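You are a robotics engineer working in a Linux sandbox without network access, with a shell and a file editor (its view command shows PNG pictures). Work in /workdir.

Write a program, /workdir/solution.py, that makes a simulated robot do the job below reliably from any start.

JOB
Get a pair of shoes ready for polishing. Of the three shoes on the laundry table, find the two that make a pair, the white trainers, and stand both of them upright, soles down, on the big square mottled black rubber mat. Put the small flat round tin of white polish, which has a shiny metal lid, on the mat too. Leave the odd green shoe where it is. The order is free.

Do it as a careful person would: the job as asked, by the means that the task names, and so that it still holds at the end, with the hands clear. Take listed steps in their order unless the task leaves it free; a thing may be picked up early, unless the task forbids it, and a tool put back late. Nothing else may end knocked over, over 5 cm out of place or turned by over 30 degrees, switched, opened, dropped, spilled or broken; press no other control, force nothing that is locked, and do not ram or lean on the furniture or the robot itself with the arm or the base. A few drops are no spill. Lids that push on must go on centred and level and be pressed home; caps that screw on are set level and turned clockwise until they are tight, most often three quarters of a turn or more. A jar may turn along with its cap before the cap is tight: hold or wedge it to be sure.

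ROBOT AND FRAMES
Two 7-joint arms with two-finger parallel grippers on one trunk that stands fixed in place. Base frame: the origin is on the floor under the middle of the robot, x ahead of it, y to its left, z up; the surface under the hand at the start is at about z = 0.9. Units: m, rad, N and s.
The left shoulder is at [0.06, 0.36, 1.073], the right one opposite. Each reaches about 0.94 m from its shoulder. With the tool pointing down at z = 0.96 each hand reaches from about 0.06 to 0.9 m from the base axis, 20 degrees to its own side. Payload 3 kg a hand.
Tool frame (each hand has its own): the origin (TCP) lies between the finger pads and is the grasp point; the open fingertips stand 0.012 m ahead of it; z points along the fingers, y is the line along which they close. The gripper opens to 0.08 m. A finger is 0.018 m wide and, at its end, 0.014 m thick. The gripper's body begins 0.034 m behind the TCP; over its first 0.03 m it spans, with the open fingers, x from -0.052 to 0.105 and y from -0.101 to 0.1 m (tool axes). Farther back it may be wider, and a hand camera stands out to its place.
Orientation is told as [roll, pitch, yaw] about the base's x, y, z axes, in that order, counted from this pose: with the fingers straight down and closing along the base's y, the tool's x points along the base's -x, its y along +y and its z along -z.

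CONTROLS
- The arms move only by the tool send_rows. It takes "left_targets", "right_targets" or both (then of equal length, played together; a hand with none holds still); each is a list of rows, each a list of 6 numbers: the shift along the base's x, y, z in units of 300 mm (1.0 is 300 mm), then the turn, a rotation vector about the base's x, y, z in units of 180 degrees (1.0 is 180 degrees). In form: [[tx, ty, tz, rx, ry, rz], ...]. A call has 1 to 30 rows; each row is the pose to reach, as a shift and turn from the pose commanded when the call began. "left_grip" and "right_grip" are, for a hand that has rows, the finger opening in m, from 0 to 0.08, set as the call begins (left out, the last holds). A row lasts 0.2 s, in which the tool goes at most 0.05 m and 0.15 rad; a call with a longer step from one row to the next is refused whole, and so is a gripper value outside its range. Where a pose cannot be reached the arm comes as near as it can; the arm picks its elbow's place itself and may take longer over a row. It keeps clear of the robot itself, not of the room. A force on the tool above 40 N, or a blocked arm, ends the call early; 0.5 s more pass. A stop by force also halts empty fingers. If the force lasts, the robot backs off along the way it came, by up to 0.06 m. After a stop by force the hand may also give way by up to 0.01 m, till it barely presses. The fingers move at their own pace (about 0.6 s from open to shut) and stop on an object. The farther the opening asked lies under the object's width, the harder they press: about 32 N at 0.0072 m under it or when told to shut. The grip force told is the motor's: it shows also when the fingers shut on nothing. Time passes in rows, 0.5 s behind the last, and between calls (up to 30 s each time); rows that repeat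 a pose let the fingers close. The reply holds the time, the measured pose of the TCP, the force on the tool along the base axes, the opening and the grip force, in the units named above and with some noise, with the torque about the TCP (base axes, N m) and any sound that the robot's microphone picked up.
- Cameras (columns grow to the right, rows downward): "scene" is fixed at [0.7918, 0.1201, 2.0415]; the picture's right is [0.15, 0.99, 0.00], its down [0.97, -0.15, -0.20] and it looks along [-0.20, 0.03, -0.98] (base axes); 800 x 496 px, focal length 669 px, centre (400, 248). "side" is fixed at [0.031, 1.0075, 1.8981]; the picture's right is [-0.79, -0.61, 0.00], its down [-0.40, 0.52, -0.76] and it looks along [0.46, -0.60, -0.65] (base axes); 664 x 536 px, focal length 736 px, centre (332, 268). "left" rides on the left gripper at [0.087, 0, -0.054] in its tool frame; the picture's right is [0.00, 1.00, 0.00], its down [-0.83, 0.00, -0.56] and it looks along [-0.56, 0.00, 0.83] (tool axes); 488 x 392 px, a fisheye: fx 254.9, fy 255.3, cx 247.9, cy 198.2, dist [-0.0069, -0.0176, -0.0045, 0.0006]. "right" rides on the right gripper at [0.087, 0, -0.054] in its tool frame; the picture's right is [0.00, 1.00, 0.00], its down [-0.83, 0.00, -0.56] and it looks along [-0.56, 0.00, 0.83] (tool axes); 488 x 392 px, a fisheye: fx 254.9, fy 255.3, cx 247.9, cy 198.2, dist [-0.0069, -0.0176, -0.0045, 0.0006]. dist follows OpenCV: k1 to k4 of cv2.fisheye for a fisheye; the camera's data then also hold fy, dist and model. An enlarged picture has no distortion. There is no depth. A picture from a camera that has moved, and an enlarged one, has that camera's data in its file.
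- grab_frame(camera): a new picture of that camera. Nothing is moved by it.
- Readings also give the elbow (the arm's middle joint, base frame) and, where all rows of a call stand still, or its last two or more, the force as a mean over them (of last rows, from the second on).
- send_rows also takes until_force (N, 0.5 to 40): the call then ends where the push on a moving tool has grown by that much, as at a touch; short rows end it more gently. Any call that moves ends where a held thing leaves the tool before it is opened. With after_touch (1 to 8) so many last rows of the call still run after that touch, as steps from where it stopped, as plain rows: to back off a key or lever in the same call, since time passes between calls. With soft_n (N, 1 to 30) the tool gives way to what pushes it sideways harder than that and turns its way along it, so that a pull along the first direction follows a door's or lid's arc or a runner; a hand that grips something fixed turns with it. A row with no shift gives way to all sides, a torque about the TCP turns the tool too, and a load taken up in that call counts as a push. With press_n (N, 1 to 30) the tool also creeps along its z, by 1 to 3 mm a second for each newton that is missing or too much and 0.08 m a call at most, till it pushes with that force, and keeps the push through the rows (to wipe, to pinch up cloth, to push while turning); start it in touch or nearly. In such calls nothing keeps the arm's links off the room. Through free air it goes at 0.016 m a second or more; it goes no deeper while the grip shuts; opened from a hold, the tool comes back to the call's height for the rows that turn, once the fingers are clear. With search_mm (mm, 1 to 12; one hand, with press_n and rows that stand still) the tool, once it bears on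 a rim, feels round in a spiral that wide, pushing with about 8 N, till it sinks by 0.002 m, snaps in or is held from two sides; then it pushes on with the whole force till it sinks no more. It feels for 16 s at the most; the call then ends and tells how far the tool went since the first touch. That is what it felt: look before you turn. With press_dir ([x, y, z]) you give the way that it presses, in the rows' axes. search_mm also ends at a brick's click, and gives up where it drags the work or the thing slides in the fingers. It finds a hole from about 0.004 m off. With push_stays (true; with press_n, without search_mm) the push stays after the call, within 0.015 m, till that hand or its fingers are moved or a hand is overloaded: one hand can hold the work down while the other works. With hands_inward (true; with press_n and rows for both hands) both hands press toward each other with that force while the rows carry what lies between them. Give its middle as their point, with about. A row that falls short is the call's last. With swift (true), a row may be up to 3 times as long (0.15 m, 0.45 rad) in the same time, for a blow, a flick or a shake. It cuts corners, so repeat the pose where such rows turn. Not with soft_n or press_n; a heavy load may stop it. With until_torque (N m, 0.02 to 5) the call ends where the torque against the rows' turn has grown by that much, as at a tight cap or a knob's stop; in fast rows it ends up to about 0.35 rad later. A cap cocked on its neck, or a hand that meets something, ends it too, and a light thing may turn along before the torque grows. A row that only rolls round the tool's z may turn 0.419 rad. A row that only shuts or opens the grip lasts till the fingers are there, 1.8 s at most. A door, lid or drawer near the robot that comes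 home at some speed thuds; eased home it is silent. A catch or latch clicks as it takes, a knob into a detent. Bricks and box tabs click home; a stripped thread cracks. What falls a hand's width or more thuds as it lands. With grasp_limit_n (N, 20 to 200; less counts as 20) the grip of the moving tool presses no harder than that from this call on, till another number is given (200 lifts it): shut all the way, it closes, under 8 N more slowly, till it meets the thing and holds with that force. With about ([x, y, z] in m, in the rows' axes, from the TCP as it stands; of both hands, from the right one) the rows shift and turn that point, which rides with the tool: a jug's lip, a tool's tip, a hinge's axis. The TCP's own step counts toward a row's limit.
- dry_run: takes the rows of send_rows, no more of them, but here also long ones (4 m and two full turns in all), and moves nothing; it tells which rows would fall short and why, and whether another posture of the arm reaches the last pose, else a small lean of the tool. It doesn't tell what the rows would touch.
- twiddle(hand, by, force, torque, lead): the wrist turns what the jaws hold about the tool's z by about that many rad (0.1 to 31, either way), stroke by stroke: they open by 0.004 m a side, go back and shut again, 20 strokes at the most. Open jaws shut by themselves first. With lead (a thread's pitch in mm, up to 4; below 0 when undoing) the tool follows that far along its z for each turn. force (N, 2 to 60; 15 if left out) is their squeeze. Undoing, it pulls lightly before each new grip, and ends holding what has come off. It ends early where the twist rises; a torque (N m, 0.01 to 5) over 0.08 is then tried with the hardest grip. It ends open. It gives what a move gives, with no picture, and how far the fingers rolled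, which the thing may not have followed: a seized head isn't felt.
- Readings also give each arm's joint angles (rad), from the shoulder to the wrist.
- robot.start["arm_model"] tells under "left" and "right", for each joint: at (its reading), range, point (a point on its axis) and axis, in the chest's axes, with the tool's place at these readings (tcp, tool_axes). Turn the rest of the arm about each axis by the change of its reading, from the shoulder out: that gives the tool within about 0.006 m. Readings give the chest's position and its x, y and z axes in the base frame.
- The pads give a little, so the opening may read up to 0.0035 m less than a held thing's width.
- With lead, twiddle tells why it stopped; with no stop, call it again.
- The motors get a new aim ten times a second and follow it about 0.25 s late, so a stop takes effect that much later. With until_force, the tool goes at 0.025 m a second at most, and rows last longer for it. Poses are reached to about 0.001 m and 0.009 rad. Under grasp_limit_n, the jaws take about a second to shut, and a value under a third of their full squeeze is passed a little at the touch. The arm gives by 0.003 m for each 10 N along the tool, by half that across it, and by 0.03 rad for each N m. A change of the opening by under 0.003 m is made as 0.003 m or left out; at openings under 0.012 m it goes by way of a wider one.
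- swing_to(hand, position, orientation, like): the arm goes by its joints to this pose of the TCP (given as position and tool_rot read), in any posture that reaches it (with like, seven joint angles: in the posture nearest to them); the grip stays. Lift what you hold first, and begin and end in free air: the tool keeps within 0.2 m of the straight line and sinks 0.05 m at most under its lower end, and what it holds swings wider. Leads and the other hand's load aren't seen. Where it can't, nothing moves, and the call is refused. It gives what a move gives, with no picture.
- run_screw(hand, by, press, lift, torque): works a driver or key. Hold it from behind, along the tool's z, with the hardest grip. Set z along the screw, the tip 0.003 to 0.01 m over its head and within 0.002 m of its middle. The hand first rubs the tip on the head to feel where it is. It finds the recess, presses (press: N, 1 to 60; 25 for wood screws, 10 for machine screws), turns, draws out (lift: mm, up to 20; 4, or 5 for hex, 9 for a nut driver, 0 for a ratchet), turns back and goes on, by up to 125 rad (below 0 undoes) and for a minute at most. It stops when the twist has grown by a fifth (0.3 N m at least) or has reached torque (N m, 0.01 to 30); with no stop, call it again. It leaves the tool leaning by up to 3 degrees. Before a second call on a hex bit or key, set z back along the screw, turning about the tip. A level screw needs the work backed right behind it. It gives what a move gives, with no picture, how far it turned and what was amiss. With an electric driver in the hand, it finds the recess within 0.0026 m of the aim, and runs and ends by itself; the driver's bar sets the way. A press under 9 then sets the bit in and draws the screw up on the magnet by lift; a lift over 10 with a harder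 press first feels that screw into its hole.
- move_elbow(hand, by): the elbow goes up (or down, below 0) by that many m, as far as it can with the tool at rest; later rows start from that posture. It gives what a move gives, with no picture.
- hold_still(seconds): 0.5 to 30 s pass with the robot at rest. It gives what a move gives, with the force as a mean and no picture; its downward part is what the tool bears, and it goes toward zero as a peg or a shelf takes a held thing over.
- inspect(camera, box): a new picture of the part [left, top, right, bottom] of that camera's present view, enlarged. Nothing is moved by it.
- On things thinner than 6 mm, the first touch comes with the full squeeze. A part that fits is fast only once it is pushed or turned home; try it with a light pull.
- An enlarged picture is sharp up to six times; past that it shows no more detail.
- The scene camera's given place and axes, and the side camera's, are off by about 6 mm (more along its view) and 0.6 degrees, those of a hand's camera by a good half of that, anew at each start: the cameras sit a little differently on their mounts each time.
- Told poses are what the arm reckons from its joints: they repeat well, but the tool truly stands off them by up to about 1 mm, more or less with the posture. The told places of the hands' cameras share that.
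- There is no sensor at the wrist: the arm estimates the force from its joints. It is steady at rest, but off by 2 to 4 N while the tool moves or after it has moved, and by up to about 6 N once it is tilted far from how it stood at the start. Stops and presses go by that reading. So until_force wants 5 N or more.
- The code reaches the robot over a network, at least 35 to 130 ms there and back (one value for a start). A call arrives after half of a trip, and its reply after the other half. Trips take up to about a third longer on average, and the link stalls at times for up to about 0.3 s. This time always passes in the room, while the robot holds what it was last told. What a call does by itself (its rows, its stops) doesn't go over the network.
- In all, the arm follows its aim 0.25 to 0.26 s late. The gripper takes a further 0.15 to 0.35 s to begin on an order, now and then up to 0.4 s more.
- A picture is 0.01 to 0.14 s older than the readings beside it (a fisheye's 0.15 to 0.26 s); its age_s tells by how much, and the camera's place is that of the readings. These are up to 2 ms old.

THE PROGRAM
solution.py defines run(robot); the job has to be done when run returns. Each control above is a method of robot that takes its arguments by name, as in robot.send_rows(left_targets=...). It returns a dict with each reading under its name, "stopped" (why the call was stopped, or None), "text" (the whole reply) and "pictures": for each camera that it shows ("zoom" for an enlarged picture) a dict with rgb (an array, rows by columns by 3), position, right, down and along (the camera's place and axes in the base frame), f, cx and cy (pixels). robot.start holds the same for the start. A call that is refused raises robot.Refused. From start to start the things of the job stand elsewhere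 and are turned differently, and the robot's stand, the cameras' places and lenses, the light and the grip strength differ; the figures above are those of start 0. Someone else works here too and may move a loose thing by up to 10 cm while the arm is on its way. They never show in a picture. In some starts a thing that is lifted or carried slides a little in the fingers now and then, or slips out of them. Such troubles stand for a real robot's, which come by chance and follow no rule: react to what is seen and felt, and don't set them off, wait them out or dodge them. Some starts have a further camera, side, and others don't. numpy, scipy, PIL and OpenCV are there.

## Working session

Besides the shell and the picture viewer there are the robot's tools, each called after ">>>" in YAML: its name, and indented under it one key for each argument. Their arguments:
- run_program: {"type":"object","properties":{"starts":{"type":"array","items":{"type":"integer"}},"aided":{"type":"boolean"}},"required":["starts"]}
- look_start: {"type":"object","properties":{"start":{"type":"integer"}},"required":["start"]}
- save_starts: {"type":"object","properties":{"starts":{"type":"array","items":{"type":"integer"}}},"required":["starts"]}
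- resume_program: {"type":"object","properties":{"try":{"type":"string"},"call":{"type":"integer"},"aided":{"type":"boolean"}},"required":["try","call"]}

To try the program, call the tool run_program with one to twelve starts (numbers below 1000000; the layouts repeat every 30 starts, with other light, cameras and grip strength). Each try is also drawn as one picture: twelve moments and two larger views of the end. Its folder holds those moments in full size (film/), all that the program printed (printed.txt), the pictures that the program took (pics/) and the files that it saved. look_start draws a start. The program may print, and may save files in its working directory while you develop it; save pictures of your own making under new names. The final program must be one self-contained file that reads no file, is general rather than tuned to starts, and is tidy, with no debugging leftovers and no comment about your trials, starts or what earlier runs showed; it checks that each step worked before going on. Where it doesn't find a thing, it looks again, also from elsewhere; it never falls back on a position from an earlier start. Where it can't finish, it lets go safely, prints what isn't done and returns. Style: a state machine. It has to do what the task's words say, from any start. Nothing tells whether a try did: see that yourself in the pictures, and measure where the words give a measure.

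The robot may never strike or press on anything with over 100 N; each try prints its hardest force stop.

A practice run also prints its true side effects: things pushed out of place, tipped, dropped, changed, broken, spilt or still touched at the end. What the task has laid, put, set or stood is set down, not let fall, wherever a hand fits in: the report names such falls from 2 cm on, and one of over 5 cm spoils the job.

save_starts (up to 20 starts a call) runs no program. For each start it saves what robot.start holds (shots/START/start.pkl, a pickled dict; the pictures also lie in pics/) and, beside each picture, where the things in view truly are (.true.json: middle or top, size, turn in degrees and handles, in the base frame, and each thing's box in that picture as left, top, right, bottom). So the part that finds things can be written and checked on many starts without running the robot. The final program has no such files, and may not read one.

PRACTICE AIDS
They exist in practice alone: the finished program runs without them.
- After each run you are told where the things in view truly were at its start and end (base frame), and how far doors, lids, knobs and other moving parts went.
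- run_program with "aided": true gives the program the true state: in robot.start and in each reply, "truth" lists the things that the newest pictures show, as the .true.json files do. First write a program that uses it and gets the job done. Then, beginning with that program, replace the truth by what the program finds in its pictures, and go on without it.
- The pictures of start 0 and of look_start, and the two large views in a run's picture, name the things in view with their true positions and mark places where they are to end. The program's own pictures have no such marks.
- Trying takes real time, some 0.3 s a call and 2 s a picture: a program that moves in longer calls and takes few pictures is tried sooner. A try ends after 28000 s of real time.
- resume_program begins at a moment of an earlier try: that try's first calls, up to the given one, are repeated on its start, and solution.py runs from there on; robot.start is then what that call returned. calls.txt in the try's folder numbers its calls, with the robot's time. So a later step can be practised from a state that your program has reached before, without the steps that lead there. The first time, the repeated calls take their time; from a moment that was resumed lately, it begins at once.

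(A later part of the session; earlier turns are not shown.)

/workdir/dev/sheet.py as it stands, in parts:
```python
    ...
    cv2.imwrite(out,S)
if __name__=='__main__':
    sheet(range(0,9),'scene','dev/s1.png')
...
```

View /workdir/dev/s1.png

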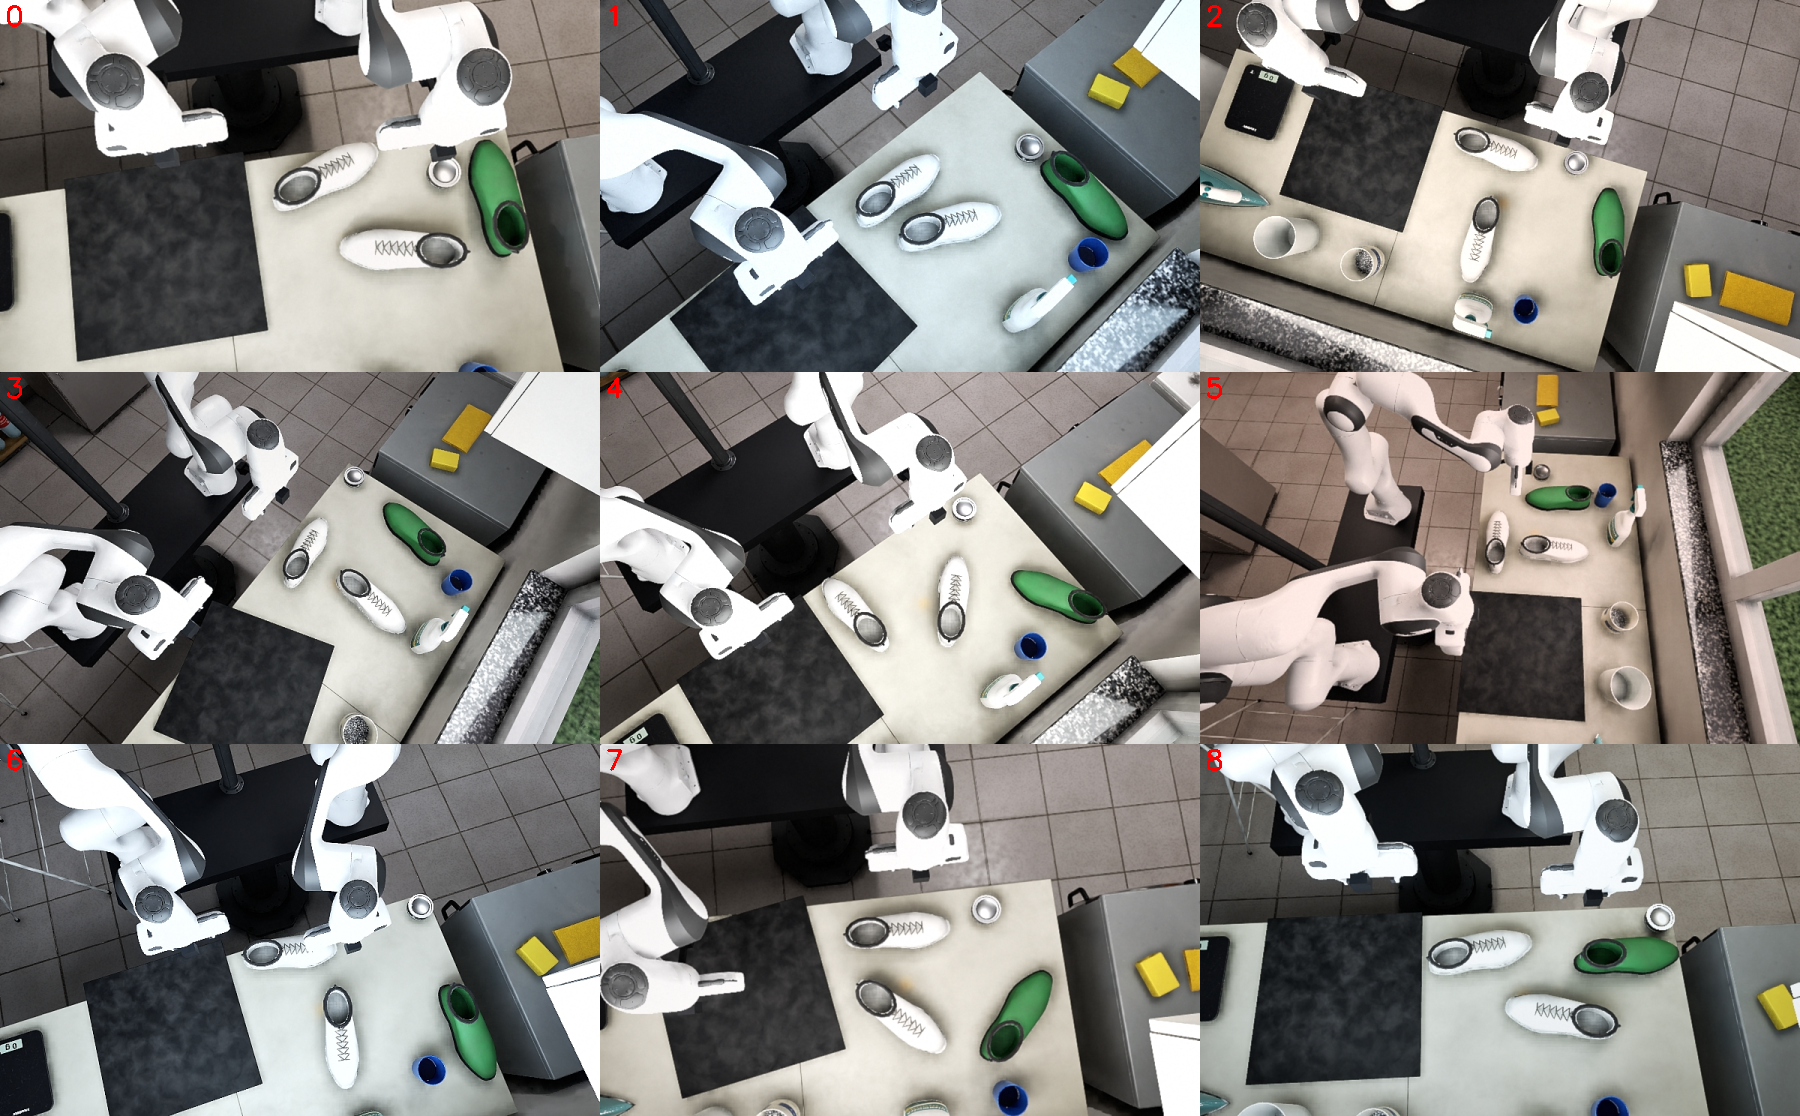

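View /workdir/dev/s2.png

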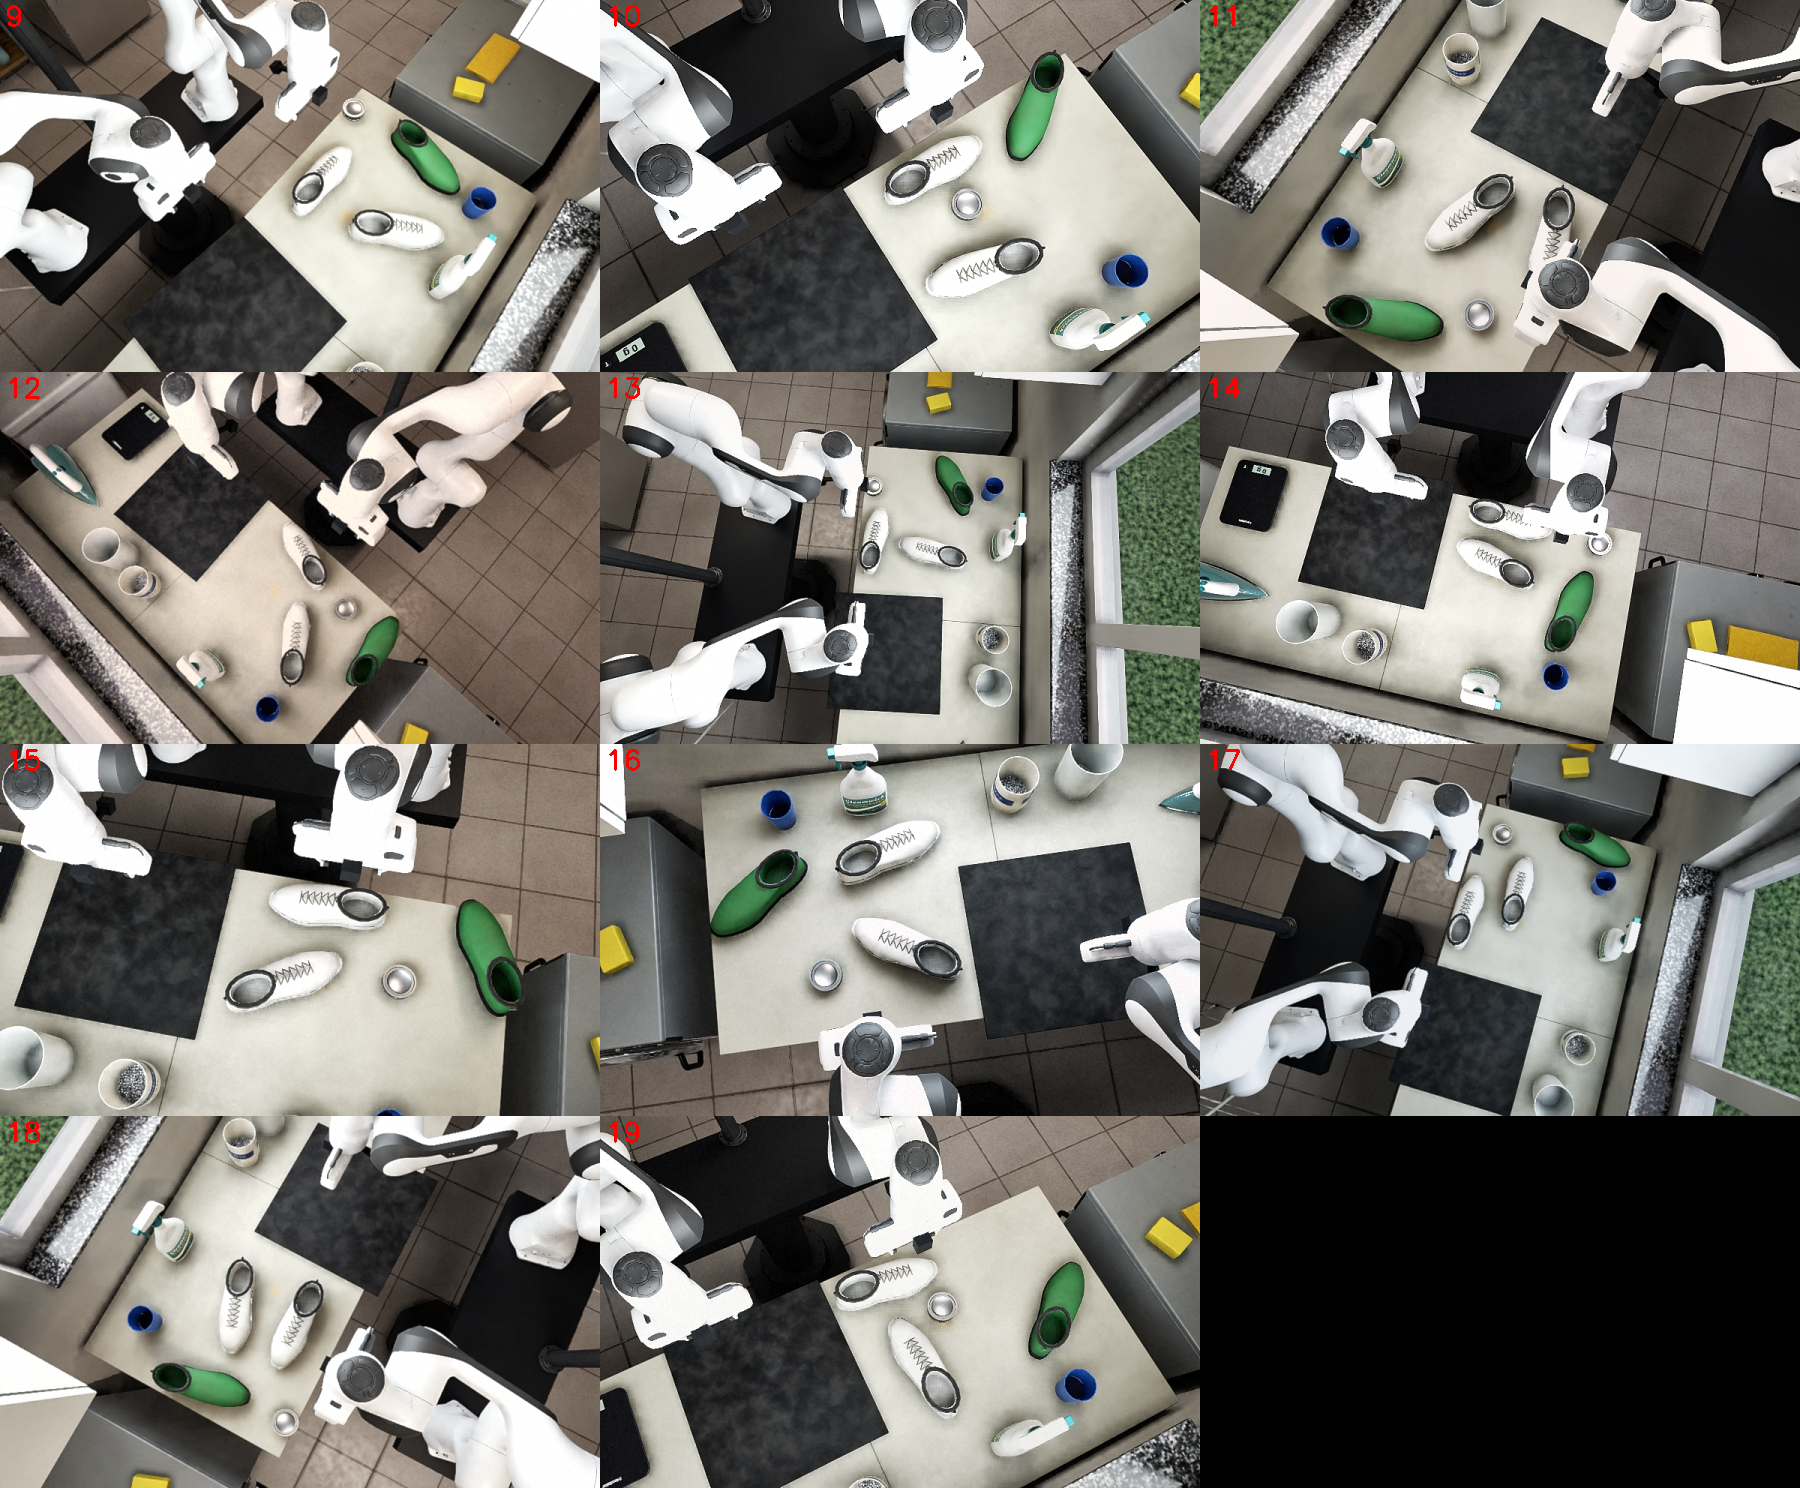

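```bash
cd /workdir; python3 - <<'E'
import pickle,json,glob
other={}
for s in range(20):
    d=pickle.load(open(f'shots/{s}/start.pkl','rb'))
    th={}
    print('---',s,len(d['pictures']),d['left_position'],d['right_position'],d['pictures']['scene']['position'],d['pictures']['scene']['f'],d['pictures']['left']['f'],d['pictures']['left'].get('model'), d['pictures'].get('side',{}).get('position'))
    for f in sorted(glob.glob(f'shots/{s}/pics/*.true.json')):
        for t in json.load(open(f))['things']:
            if 'centre' in t and 'size' in t: th[(t['name'],tuple(t['centre']))]=t
            else: other[t['name']]=t
    for t in sorted(th.values(),key=lambda t:t['name']):
        if t['name'] in('trainer','rubber mat','white polish tin','garden clog'): print('   ',t['name'][:8],t['centre'],t['size'],t['yaw'],t['tilt'])
        else: other[t['name']]=t
for t in other.values(): print(t)
E
```

```text
--- 0 4 [0.5698, 0.3813, 1.1758] [0.5156, -0.0686, 1.1932] [0.7918 0.1201 2.0415] 669.3 254.9 fisheye [0.031  1.0075 1.8981]
    garden c [0.662, 0.577, 0.945] [0.265, 0.089, 0.09] 177.0 0
    rubber m [0.672, -0.182, 0.904] [0.42, 0.41, 0.008] 90.0 0
    trainer [0.556, 0.208, 0.945] [0.265, 0.089, 0.09] 111.0 0
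    trainer [0.748, 0.345, 0.945] [0.265, 0.089, 0.09] -102.0 0
    white po [0.587, 0.478, 0.912] [0.072, 0.068, 0.025] -3.0 0
--- 1 4 [0.5383, 0.2927, 1.1832] [0.6679, -0.1307, 1.1171] [ 0.9589 -0.0988  2.0844] 645.1 254.9 fisheye [-0.096   0.897   1.8495]
    garden c [0.942, 0.517, 0.945] [0.265, 0.089, 0.09] 0.0 0
    rubber m [0.701, -0.222, 0.904] [0.42, 0.41, 0.008] 3.0 0
    trainer [0.617, 0.18, 0.945] [0.265, 0.089, 0.09] 90.0 0
    trainer [0.775, 0.21, 0.945] [0.265, 0.089, 0.09] 67.0 0
    white po [0.753, 0.521, 0.912] [0.072, 0.068, 0.025] 90.0 0
--- 2 4 [0.5112, 0.3312, 1.1535] [0.5792, -0.2412, 1.1942] [0.7789 0.2471 2.0749] 495.9 254.9 fisheye [ 1.0064 -0.5711  1.7556]
    garden c [0.71, 0.569, 0.945] [0.265, 0.089, 0.09] -168.0 0
    rubber m [0.69, -0.239, 0.904] [0.42, 0.41, 0.008] 0.0 0
    trainer [0.57, 0.171, 0.945] [0.265, 0.089, 0.09] 90.0 0
    trainer [0.845, 0.204, 0.945] [0.265, 0.089, 0.09] 1.0 0
    white po [0.532, 0.421, 0.912] [0.072, 0.068, 0.025] 16.0 0
--- 3 4 [0.4488, 0.2563, 1.1593] [0.4996, -0.1477, 1.1938] [ 0.8068 -0.1094  2.0838] 493.8 254.9 fisheye [0.4218 0.8364 1.7883]
    garden c [0.823, 0.529, 0.945] [0.265, 0.089, 0.09] 162.0 0
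    rubber m [0.683, -0.192, 0.904] [0.42, 0.41, 0.008] -164.0 0
    trainer [0.574, 0.259, 0.945] [0.265, 0.089, 0.09] 99.0 0
    trainer [0.842, 0.24, 0.945] [0.265, 0.089, 0.09] -5.0 0
    white po [0.542, 0.601, 0.912] [0.072, 0.068, 0.025] 131.0 0
--- 4 4 [0.5767, 0.3328, 1.1703] [0.5616, -0.1538, 1.1151] [0.8795 0.0211 2.1588] 575.1 254.9 fisheye [ 0.9256 -0.5545  1.9352]
    garden c [0.935, 0.551, 0.945] [0.265, 0.089, 0.09] -156.0 0
    rubber m [0.69, -0.243, 0.904] [0.42, 0.41, 0.008] 0.0 0
    trainer [0.628, 0.056, 0.945] [0.265, 0.089, 0.09] -175.0 0
    trainer [0.764, 0.306, 0.945] [0.265, 0.089, 0.09] 134.0 0
    white po [0.562, 0.518, 0.912] [0.072, 0.068, 0.025] -51.0 0
--- 5 4 [0.6288, 0.303, 1.105] [0.5031, -0.218, 1.1891] [ 0.621  -0.3521  1.9837] 394.3 254.9 fisheye [ 0.897  -1.12    1.7166]
    garden c [0.809, 0.338, 0.945] [0.265, 0.089, 0.09] 178.0 0
    rubber m [0.69, -0.275, 0.904] [0.42, 0.41, 0.008] 0.0 0
    trainer [0.57, 0.135, 0.945] [0.265, 0.089, 0.09] 90.0 0
    trainer [0.793, 0.105, 0.945] [0.265, 0.089, 0.09] 1.0 0
    white po [0.742, 0.48, 0.912] [0.072, 0.068, 0.025] 42.0 0
--- 6 4 [0.5864, 0.1344, 1.1179] [0.4756, -0.2218, 1.105] [ 0.7985 -0.0343  2.1394] 579.7 254.9 fisheye [ 0.8829 -0.9765  1.6064]
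    garden c [0.901, 0.396, 0.945] [0.265, 0.089, 0.09] 3.0 0
    rubber m [0.649, -0.38, 0.904] [0.42, 0.41, 0.008] 0.0 0
    trainer [0.545, 0.004, 0.945] [0.265, 0.089, 0.09] 80.0 0
    trainer [0.806, 0.062, 0.945] [0.265, 0.089, 0.09] -12.0 0
    white po [0.53, 0.412, 0.912] [0.072, 0.068, 0.025] 107.0 0
--- 7 4 [0.4725, 0.3343, 1.1412] [0.6817, -0.1387, 1.1293] [0.7337 0.2651 2.1132] 629.1 254.9 fisheye [ 0.9961 -0.4656  1.8434]
    garden c [0.828, 0.552, 0.945] [0.265, 0.089, 0.09] 135.0 0
    rubber m [0.699, -0.124, 0.904] [0.42, 0.41, 0.008] -80.0 0
    trainer [0.587, 0.28, 0.945] [0.265, 0.089, 0.09] 90.0 0
    trainer [0.797, 0.264, 0.945] [0.265, 0.089, 0.09] 47.0 0
    white po [0.554, 0.514, 0.912] [0.072, 0.068, 0.025] -18.0 0
--- 8 4 [0.5427, 0.4196, 1.1323] [0.5209, -0.0272, 1.1992] [0.9454 0.2081 2.0191] 600.6 254.9 fisheye [ 0.8923 -1.0101  1.7091]
    garden c [0.635, 0.555, 0.945] [0.265, 0.089, 0.09] 93.0 0
    rubber m [0.69, -0.175, 0.904] [0.42, 0.41, 0.008] 0.0 0
    trainer [0.607, 0.183, 0.945] [0.265, 0.089, 0.09] 102.0 0
    trainer [0.779, 0.37, 0.945] [0.265, 0.089, 0.09] -106.0 0
    white po [0.529, 0.659, 0.912] [0.072, 0.068, 0.025] 171.0 0
--- 9 4 [0.496, 0.3225, 1.1684] [0.4086, -0.0379, 1.1054] [ 0.8809 -0.1886  2.0362] 555.3 254.9 fisheye [ 1.022  -0.9271  1.9295]
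    garden c [0.804, 0.527, 0.945] [0.265, 0.089, 0.09] -13.0 0
    rubber m [0.668, -0.184, 0.904] [0.42, 0.41, 0.008] 83.0 0
    trainer [0.599, 0.28, 0.945] [0.265, 0.089, 0.09] 91.0 0
    trainer [0.861, 0.279, 0.945] [0.265, 0.089, 0.09] 34.0 0
    white po [0.523, 0.55, 0.912] [0.072, 0.068, 0.025] 51.0 0
--- 10 4 [0.5148, 0.1377, 1.1899] [0.4856, -0.2604, 1.1597] [ 0.7872 -0.0947  2.0388] 651.4 254.9 fisheye [ 0.4326 -0.5496  1.8523]
    garden c [0.575, 0.424, 0.945] [0.265, 0.089, 0.09] -53.0 0
    rubber m [0.69, -0.273, 0.904] [0.42, 0.41, 0.008] 0.0 0
    trainer [0.57, 0.137, 0.945] [0.265, 0.089, 0.09] 90.0 0
    trainer [0.825, 0.101, 0.945] [0.265, 0.089, 0.09] -104.0 0
    white po [0.683, 0.158, 0.912] [0.072, 0.068, 0.025] 16.0 0
--- 11 4 [0.5347, 0.3445, 1.1295] [0.6132, -0.1289, 1.134] [0.5905 0.4288 2.067 ] 617.9 254.9 fisheye [ 1.1065 -0.4821  1.7668]
    garden c [0.829, 0.561, 0.945] [0.265, 0.089, 0.09] -160.0 0
    rubber m [0.692, -0.157, 0.904] [0.42, 0.41, 0.008] 180.0 0
    trainer [0.572, 0.212, 0.945] [0.265, 0.089, 0.09] 108.0 0
    trainer [0.782, 0.248, 0.945] [0.265, 0.089, 0.09] 66.0 0
    white po [0.642, 0.448, 0.912] [0.072, 0.068, 0.025] -89.0 0
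--- 12 4 [0.4656, 0.237, 1.1784] [0.5964, -0.1576, 1.2107] [0.7946 0.3465 2.0491] 441.8 254.9 fisheye [ 1.1084 -0.5578  1.74  ]
    garden c [0.644, 0.56, 0.945] [0.265, 0.089, 0.09] -175.0 0
    rubber m [0.695, -0.262, 0.904] [0.42, 0.41, 0.008] 5.0 0
    trainer [0.562, 0.173, 0.945] [0.265, 0.089, 0.09] -110.0 0
    trainer [0.801, 0.353, 0.945] [0.265, 0.089, 0.09] -144.0 0
    white po [0.602, 0.404, 0.912] [0.072, 0.068, 0.025] -108.0 0
--- 13 4 [0.4962, 0.286, 1.1574] [0.5563, -0.1708, 1.1399] [ 0.683  -0.0947  2.1102] 413.8 254.9 fisheye [ 1.0667 -0.6244  1.7293]
    garden c [0.847, 0.442, 0.945] [0.265, 0.089, 0.09] 117.0 0
    rubber m [0.639, -0.231, 0.904] [0.42, 0.41, 0.008] -88.0 0
    trainer [0.555, 0.185, 0.945] [0.265, 0.089, 0.09] 85.0 0
    trainer [0.78, 0.152, 0.945] [0.265, 0.089, 0.09] 165.0 0
    white po [0.526, 0.41, 0.912] [0.072, 0.068, 0.025] -28.0 0
--- 14 4 [0.5815, 0.3147, 1.1074] [0.5863, -0.1306, 1.1363] [0.8241 0.2101 2.025 ] 471.8 254.9 fisheye [ 0.9449 -0.4396  1.8753]
    garden c [0.783, 0.414, 0.945] [0.265, 0.089, 0.09] 164.0 0
    rubber m [0.666, -0.23, 0.904] [0.42, 0.41, 0.008] 0.0 0
    trainer [0.546, 0.18, 0.945] [0.265, 0.089, 0.09] 90.0 0
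    trainer [0.69, 0.161, 0.945] [0.265, 0.089, 0.09] -108.0 0
    white po [0.556, 0.469, 0.912] [0.072, 0.068, 0.025] -17.0 0
--- 15 4 [0.5636, 0.2045, 1.1939] [0.6303, -0.2497, 1.1473] [0.9512 0.1872 2.0254] 681.4 254.9 fisheye [ 1.0078 -0.5882  1.7346]
    garden c [0.605, 0.537, 0.945] [0.265, 0.089, 0.09] -159.0 0
    rubber m [0.69, -0.265, 0.904] [0.42, 0.41, 0.008] 0.0 0
    trainer [0.557, 0.172, 0.945] [0.265, 0.089, 0.09] -90.0 0
    trainer [0.742, 0.108, 0.945] [0.265, 0.089, 0.09] 122.0 0
    white po [0.697, 0.356, 0.912] [0.072, 0.068, 0.025] 158.0 0
--- 16 4 [0.4794, 0.2807, 1.1128] [0.5868, -0.2131, 1.1052] [0.5206 0.2377 2.084 ] 681.4 254.9 fisheye [ 1.1063 -0.5916  1.6701]
    garden c [0.838, 0.523, 0.945] [0.265, 0.089, 0.09] 123.0 0
    rubber m [0.648, -0.163, 0.904] [0.42, 0.41, 0.008] 91.0 0
    trainer [0.669, 0.199, 0.945] [0.265, 0.089, 0.09] 58.0 0
    trainer [0.903, 0.209, 0.945] [0.265, 0.089, 0.09] -70.0 0
    white po [0.634, 0.389, 0.912] [0.072, 0.068, 0.025] 79.0 0
--- 17 4 [0.5251, 0.3459, 1.2067] [0.5058, -0.0979, 1.1445] [0.7247 0.0291 2.143 ] 478.2 254.9 fisheye [ 0.9039 -0.5362  1.8891]
    garden c [0.912, 0.582, 0.945] [0.265, 0.089, 0.09] -8.0 0
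    rubber m [0.658, -0.18, 0.904] [0.42, 0.41, 0.008] 0.0 0
    trainer [0.538, 0.23, 0.945] [0.265, 0.089, 0.09] 90.0 0
    trainer [0.69, 0.344, 0.945] [0.265, 0.089, 0.09] 92.0 0
    white po [0.581, 0.541, 0.912] [0.072, 0.068, 0.025] 37.0 0
--- 18 4 [0.4615, 0.369, 1.1667] [0.6893, -0.1021, 1.1252] [0.5532 0.3862 2.0504] 521.2 254.9 fisheye [0.3883 0.9653 1.6484]
    garden c [0.769, 0.568, 0.945] [0.265, 0.089, 0.09] -169.0 0
    rubber m [0.65, -0.094, 0.904] [0.42, 0.41, 0.008] -1.0 0
    trainer [0.616, 0.3, 0.945] [0.265, 0.089, 0.09] 91.0 0
    trainer [0.79, 0.332, 0.945] [0.265, 0.089, 0.09] 109.0 0
    white po [0.519, 0.553, 0.912] [0.072, 0.068, 0.025] -103.0 0
--- 19 4 [0.5812, 0.2609, 1.1378] [0.5644, -0.1855, 1.1223] [0.9568 0.0518 2.0555] 645.4 254.9 fisheye [ 1.1032 -0.5305  1.6985]
    garden c [0.816, 0.547, 0.945] [0.265, 0.089, 0.09] 127.0 0
    rubber m [0.69, -0.156, 0.904] [0.42, 0.41, 0.008] 0.0 0
    trainer [0.575, 0.199, 0.945] [0.265, 0.089, 0.09] 85.0 0
    trainer [0.799, 0.185, 0.945] [0.265, 0.089, 0.09] -175.0 0
    white po [0.687, 0.297, 0.912] [0.072, 0.068, 0.025] 9.0 0
{'name': 'measuring beaker', 'centre': [0.998, -0.234, 0.975], 'size': [0.116, 0.113, 0.15], 'yaw': 0.0, 'tilt': 0, 'foot_top_z': [0.9, 1.05], 'box': [256, 70, 307, 149]}
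{'name': 'softener salt tub', 'centre': [1.008, -0.1, 0.96], 'size': [0.092, 0.09, 0.12], 'yaw': 0.0, 'tilt': 0, 'foot_top_z': [0.9, 1.02], 'box': [231, 107, 276, 174]}
{'name': 'spray bottle trigger', 'centre': [1.038, 0.237, 1.125], 'handles': [[1.038, 0.244, 1.12]], 'moves': 'turns', 'axis': [-1.0, 0.0, 0.0], 'pivot': [1.038, 0.233, 1.148], 'now': -0.0, 'shut_open': [0.0, 20.0]}
{'name': 'detergent cup', 'centre': [0.974, 0.4, 0.943], 'size': [0.072, 0.07, 0.085], 'yaw': 0.0, 'tilt': 0, 'foot_top_z': [0.9, 0.985], 'box': [571, 196, 624, 252]}
{'name': 'spray bottle', 'centre': [1.038, 0.2, 1.035], 'size': [0.111, 0.058, 0.27], 'yaw': -90.0, 'tilt': 0, 'foot_top_z': [0.9, 1.17], 'box': [534, 144, 579, 291]}
{'name': 'kitchen scale', 'centre': [0.638, -0.55, 0.909], 'size': [0.17, 0.22, 0.018], 'yaw': -90.0, 'tilt': 0, 'foot_top_z': [0.9, 0.918], 'box': [0, 505, 56, 536]}
```

```bash
cd /workdir; cat > dev/base.py <<'E'
import numpy as np, cv2, pickle
from scipy.spatial.transform import Rotation as Rot
DOWN=np.diag([-1.,1.,-1.])
def tool_R(rpy): return Rot.from_euler('xyz',rpy).as_matrix()@DOWN
class R:
    def __init__(s,robot):
        s.r=robot; s.last=robot.start
        s.cmd={h:(np.array(robot.start[h+'_position']),tool_R(robot.start[h+'_tool_rot'])) for h in('left','right')}
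    def pose(s,h): return np.array(s.last[h+'_position']),tool_R(s.last[h+'_tool_rot'])
    def move(s,h,p,Rm=None,step=0.04,grip=None,**kw):
        p0,R0=s.pose(h)
        if Rm is None: Rm=R0
        d=np.array(p)-p0; w=Rot.from_matrix(Rm@R0.T).as_rotvec()
        n=int(max(1,np.ceil(np.linalg.norm(d)/step),np.ceil(np.linalg.norm(w)/0.13)))
        n=min(n,30)
        rows=[list(d*k/n/0.3)+list(w*k/n/np.pi) for k in range(1,n+1)]
        a={h+'_targets':rows}
        if grip is not None: a[h+'_grip']=grip
        s.last=s.r.send_rows(**a,**kw)
        print('move',h,np.round(p,4),'->',s.last[h+'_position'],s.last[h+'_tool_rot'],s.last['stopped'],s.last[h+'_wrist_force'],s.last[h+'_torque'],s.last[h+'_gripper_width'],s.last[h+'_grip_force'],list(s.last.get('pictures',{})),s.last['clock'])
        return s.last
    def grip(s,h,g,n=5,**kw):
        s.last=s.r.send_rows(**{h+'_targets':[[0]*6]*n,h+'_grip':g},**kw)
        print('grip',s.last['stopped'],s.last[h+'_wrist_force'],s.last[h+'_torque'],s.last[h+'_gripper_width'],s.last[h+'_grip_force'])
E
cat dev/base.py > solution.py; cat >> solution.py <<'E'
def run(robot):
    r=R(robot)
    print(robot.start['truth'])
    o=r.move('right',[0.4,-0.5,1.25])
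    print(o['text']); print(o.keys())
    o=robot.inspect(camera='scene',box=[440,280,640,390]); print(o['text']); print({k:(v.shape if k=='rgb' else v) for k,v in o['pictures']['zoom'].items()})
    robot.inspect(camera='side',box=[160,270,320,390])
    robot.inspect(camera='side',box=[300,250,440,400])
    robot.inspect(camera='side',box=[230,390,300,455])
    o=robot.inspect(camera='left',box=[90,250,400,380]); print({k:(v.shape if k=='rgb' else v) for k,v in o['pictures']['zoom'].items()})
    r.move('left',[0.59,0.478,1.06])
    o=robot.grab_frame(camera='left'); print(o['text']); print(o.keys())
    robot.inspect(camera='left',box=[180,120,320,260])
    r.move('left',[0.66,0.36,1.04],tool_R([0,-0.3,0]))
    o=robot.grab_frame(camera='left')
    o=robot.dry_run(left_targets=[[0.2,-2,0,0,0,0]]); print(o['text']); print(o.keys())
E
```

```text
(no output)
```

>>> run_program:
  starts: [0]
  aided: true

```text
start 0: the program ran to its end; ended at 7 s after 12 calls; force stops 0; side effects: none; picture: runs/002_start0/film.png
truly, at the start (base frame, m): white polish tin middle [0.587, 0.478, 0.912], turned -3.0 degrees; rubber mat middle [0.672, -0.182, 0.904], turned 90.0 degrees; trainer middle [0.556, 0.208, 0.945], turned 111.0 degrees; trainer middle [0.748, 0.345, 0.945], turned -102.0 degrees; garden clog middle [0.662, 0.577, 0.945], turned 177.0 degrees
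truly, at the end (base frame, m): white polish tin middle [0.587, 0.478, 0.912], turned -3.0 degrees; rubber mat middle [0.672, -0.182, 0.904], turned 90.0 degrees; trainer middle [0.556, 0.208, 0.945], turned 111.0 degrees; trainer middle [0.748, 0.345, 0.945], turned -102.0 degrees; garden clog middle [0.662, 0.577, 0.945], turned 177.0 degrees; spray bottle trigger middle [1.038, 0.287, 1.125], turned to -0.0 degrees (shut 0.0, open 20.0); kitchen scale tare button middle [0.552, -0.655, 0.919], slid to -0.0 (shut 0.0, open 0.002); spray bottle middle [1.038, 0.25, 1.035], turned -90.0 degrees; detergent cup middle [1.036, 0.45, 0.943], turned 0.0 degrees; kitchen scale middle [0.638, -0.6, 0.909], turned -90.0 degrees
truly, parts that move: kitchen scale tare button slides from 0 (shut) to 2 (open) mm: -0 at the start, -0 to -0 on the way, -0 at the end; spray bottle trigger turns from 0 (shut) to 20 (open) degrees: -0 at the start, -0 to -0 on the way, -0 at the end
0.4  -0.5   1.25] -> [0.3996, -0.5003, 1.2496] [0.004, 0.0, 0.002] None [-1.5, 1.4, 1.6] [-0.11, -0.15, 0.03] 0.0801 0.1 [] 3.0
clock: 3.0
left_position: [0.57, 0.3814, 1.1756]
left_tool_rot: [0.0, 0.0, 0.0]
left_wrist_force: [0.3, 0.5, 0.1]
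left_torque: [-0.13, -0.02, 0.14]
left_gripper_width: 0.0801
left_grip_force: 0.1
left_joint angles: [-0.103, -0.164, 0.056, 1.986, 0.009, 1.319, -0.049]
left_elbow: [0.0899, 0.3579, 1.398]
right_position: [0.3996, -0.5003, 1.2496]
right_tool_rot: [0.004, 0.0, 0.002]
right_wrist_force: [-1.5, 1.4, 1.6]
right_torque: [-0.11, -0.15, 0.03]
right_gripper_width: 0.0801
right_grip_force: 0.1
right_joint angles: [0.183, -0.653, -0.398, 2.169, -0.234, 1.587, -0.143]
right_elbow: [-0.064, -0.415, 1.3699]
right joints allow a turn about the tool's z of: [3.665, -4.538]
chest position: [0.0002, -0.0002, 1.073]
chest axes: [[1.0, -0.0001, -0.0001], [0.0001, 1.0, -0.0001], [0.0001, 0.0001, 1.0]]
dict_keys(['stopped', 'text', 'clock', 'left_position', 'left_tool_rot', 'left_wrist_force', 'left_torque', 'left_gripper_width', 'left_grip_force', 'left_joint angles', 'left_elbow', 'right_position', 'right_tool_rot', 'right_wrist_force', 'right_torque', 'right_gripper_width', 'right_grip_force', 'right_joint angles', 'right_elbow', "right joints allow a turn about the tool's z of", 'chest position', 'chest axes', 'truth', 'pictures'])
4.00 times; it has an f, cx and cy of its own
{'position': array([0.7918, 0.1201, 2.0415]), 'right': array([0.1522, 0.9884, 0.    ]), 'down': array([ 0.9686, -0.1491, -0.1989]), 'along': array([-0.1965,  0.0303, -0.98  ]), 'f': 2677.0, 'cx': -160.0, 'cy': -100.0, 'age_s': 0.037, 'rgb': (496, 800, 3)}
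{'position': array([0.4833, 0.3812, 1.2294]), 'right': array([-1.5e-03,  1.0e+00,  4.0e-04]), 'down': array([0.8269, 0.001 , 0.5624]), 'along': array([ 0.5624,  0.0012, -0.8269]), 'f': 263.0, 'cx': 250.8, 'cy': 72.5, 'age_s': 0.206, 'rgb': (488, 488, 3)}
move left [0.59  0.478 1.06 ] -> [0.5889, 0.4783, 1.0608] [-0.002, 0.0, 0.0] None [0.6, 0.8, -0.1] [-0.06, -0.01, 0.12] 0.0801 0.1 [] 4.8
taken
dict_keys(['stopped', 'text', 'taken', 'truth', 'pictures'])
move left [0.66 0.36 1.04] -> [0.661, 0.3615, 1.0393] [0.0, -0.302, 0.002] None [-0.4, 1.1, -0.4] [-0.47, -0.12, 0.0] 0.0801 0.0 [] 7.0
left hand would fall short: row 1 (row 1: the arm is stretched; short by 0.075 m and 0.0 rad; no clear posture reaches the last pose from here)
dict_keys(['stopped', 'text', 'left hand would fall short', 'truth', 'pictures'])
```

```bash
cd /workdir; ls runs/002_start0 runs/002_start0/pics; cat runs/002_start0/calls.txt; cat > dev/mont.py <<'E'
import sys,cv2,numpy as np
def mont(files,out,cols=3,sc=1.0,label=True):
    ims=[]
    for f in files:
        im=cv2.imread(f) if isinstance(f,str) else f
        if sc!=1: im=cv2.resize(im,None,fx=sc,fy=sc,interpolation=cv2.INTER_AREA if sc<1 else cv2.INTER_CUBIC)
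        if label and isinstance(f,str): cv2.putText(im,f.split('/')[-1][:-4],(5,18),0,0.6,(0,0,255),2)
        ims.append(im)
    h=max(i.shape[0] for i in ims);w=max(i.shape[1] for i in ims)
    rows=(len(ims)+cols-1)//cols
    S=np.zeros((rows*h,cols*w,3),np.uint8)
    for k,i in enumerate(ims):
        S[k//cols*h:k//cols*h+i.shape[0],k%cols*w:k%cols*w+i.shape[1]]=i
    cv2.imwrite(out,S)
if __name__=='__main__':
    mont(sys.argv[4:],sys.argv[1],int(sys.argv[2]),float(sys.argv[3]))
E
python3 dev/mont.py dev/m.png 3 0.8 $(ls runs/002_start0/pics/*.png | grep -v 000_)
```

```text
runs/002_start0:
calls.txt
film
film.png
pics
printed.txt
solution.py

runs/002_start0/pics:
000_left.json
000_left.png
000_right.json
000_right.png
000_scene.json
000_scene.png
000_side.json
000_side.png
002_zoom.json
002_zoom.png
003_zoom.json
003_zoom.png
004_zoom.json
004_zoom.png
005_zoom.json
005_zoom.png
006_zoom.json
006_zoom.png
008_left.json
008_left.png
009_zoom.json
009_zoom.png
012_left.json
012_left.png
1 3.0 s send_rows
2 3.1 s inspect
3 3.1 s inspect
4 3.2 s inspect
5 3.3 s inspect
6 3.4 s inspect
7 4.8 s send_rows
8 4.8 s grab_frame
9 4.9 s inspect
10 7.0 s send_rows
11 7.1 s grab_frame
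12 7.2 s dry_run
```

View /workdir/dev/m.png

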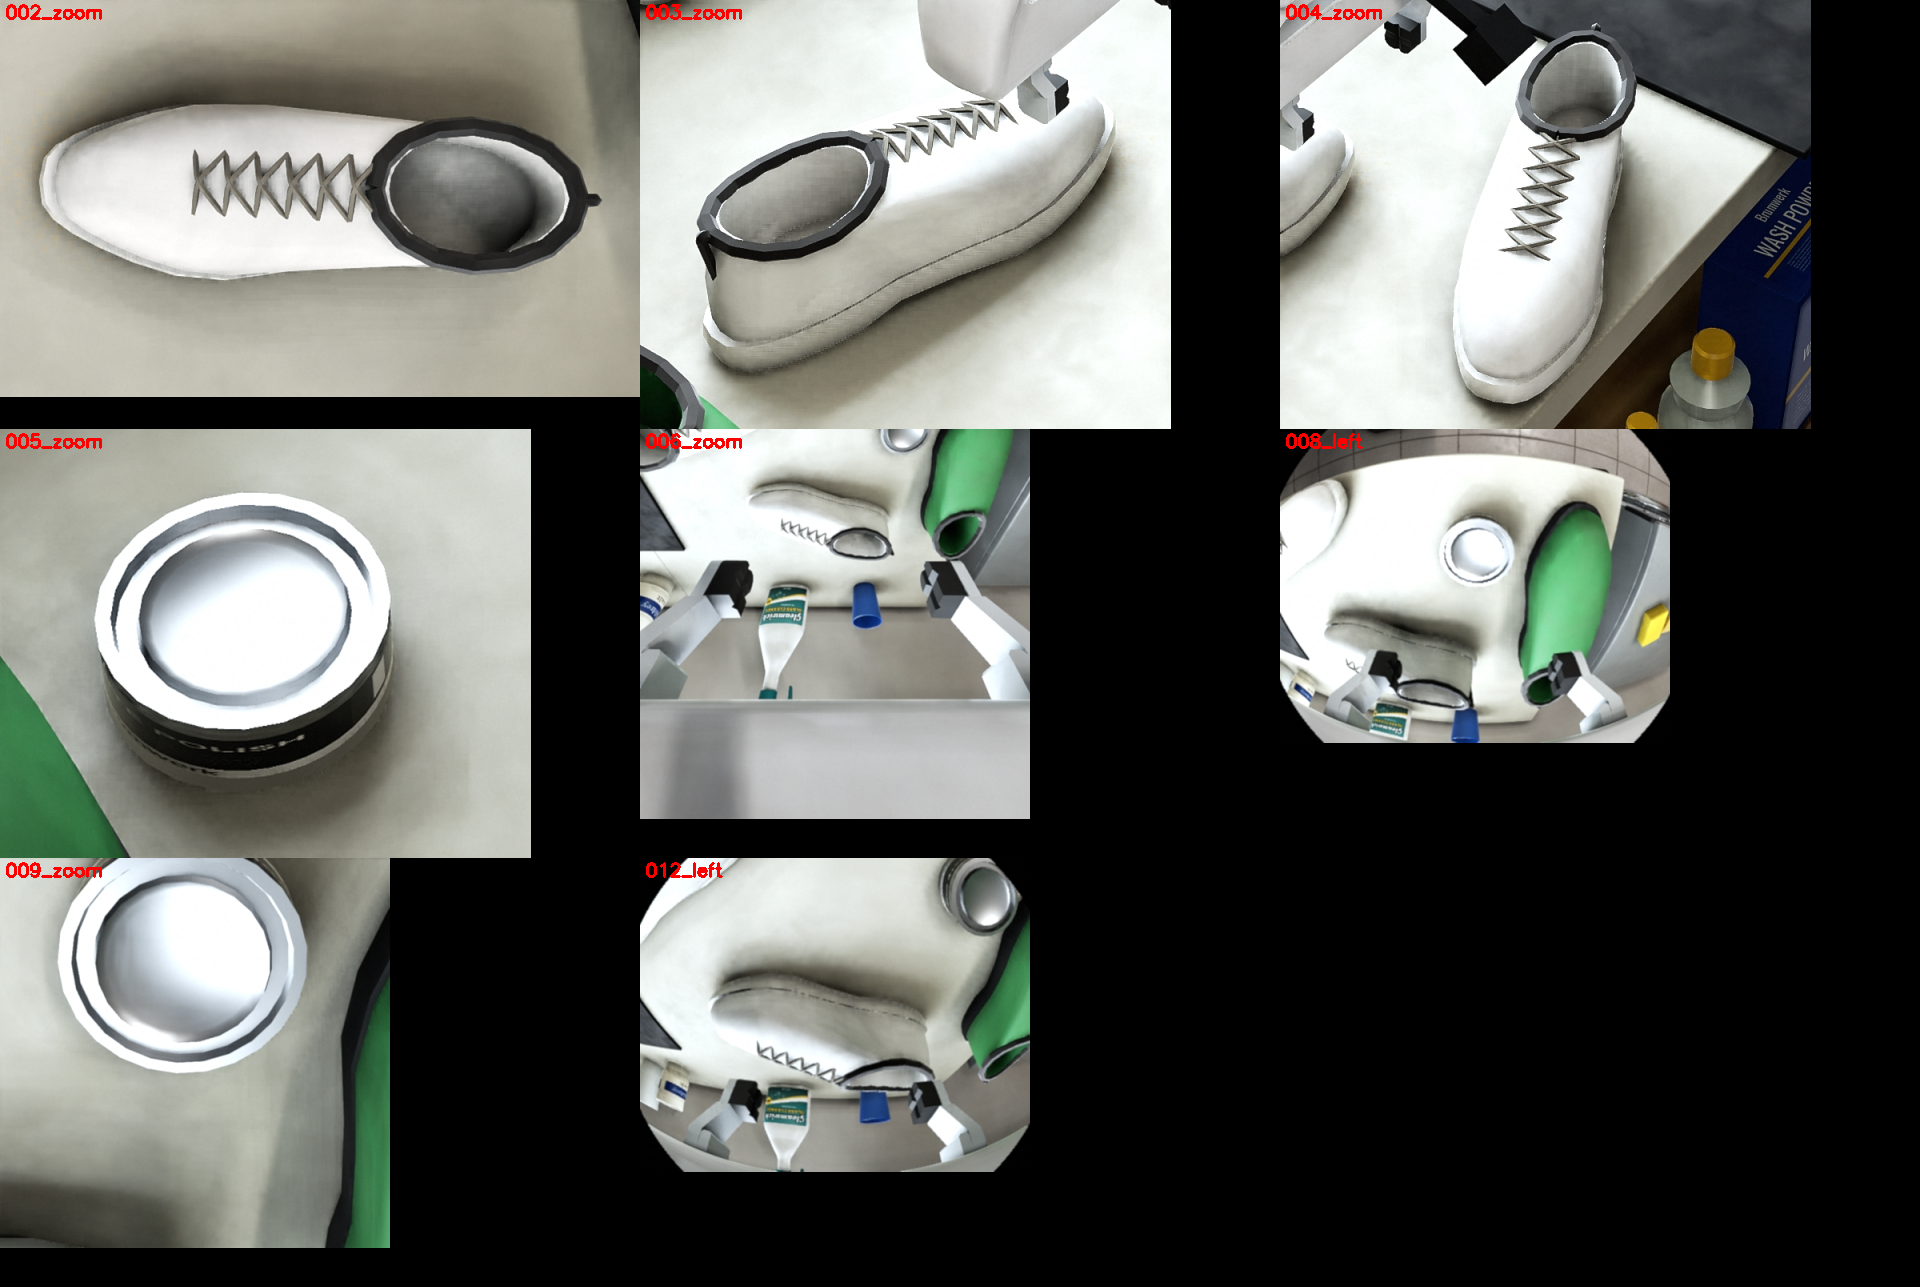

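```bash
cd /workdir; cat dev/base.py > solution.py; cat >> solution.py <<'E'
def shoe(robot,near):
    o=robot.grab_frame(camera='side')
    t=min([t for t in o['truth'] if t['name']=='trainer'],key=lambda t:np.hypot(t['centre'][0]-near[0],t['centre'][1]-near[1]))
    print('   TRUTH',t['centre'],t['yaw'],t['tilt'],t['foot_top_z'])
    return np.array(t['centre'][:2]),np.radians(t['yaw'])
def run(robot):
    r=R(robot)
    r.move('right',[0.4,-0.5,1.25])
    c=np.array([0.748,0.345]); yaw=np.radians(-102)
    for (u,v,z,op) in [(-0.075,0,0.965,0.08),(-0.035,0,0.962,0.08),(-0.01,0,0.962,0.08),(-0.07,0.031,0.965,0.035)]:
        print('=====',u,v,z)
        U=np.array([np.cos(yaw),np.sin(yaw)]);V=np.array([-U[1],U[0]])
        p=c+u*U+v*V
        Rm=tool_R([0,0,yaw])
        r.move('left',[*p,1.03],Rm,grip=op)
        r.move('left',[*p,1.03],Rm)
        r.move('left',[*p,z],Rm,step=0.01,until_force=8)
        r.grip('left',0.0,n=8)
        z1=r.pose('left')[0][2]
        o=robot.hold_still(seconds=1); print(o['left_wrist_force'],o['left_torque'])
        r.move('left',[*p,z1+0.05],Rm,step=0.01)
        o=robot.hold_still(seconds=2); print(o['left_wrist_force'],o['left_torque'],o['left_gripper_width'],o['left_grip_force'])
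        shoe(robot,c)
        robot.grab_frame(camera='left')
        r.move('left',[*p,z1],Rm,step=0.01,until_force=8)
        r.grip('left',op)
        r.move('left',[*p,1.03],Rm)
        c,yaw=shoe(robot,c)
E
```

```text
(no output)
```

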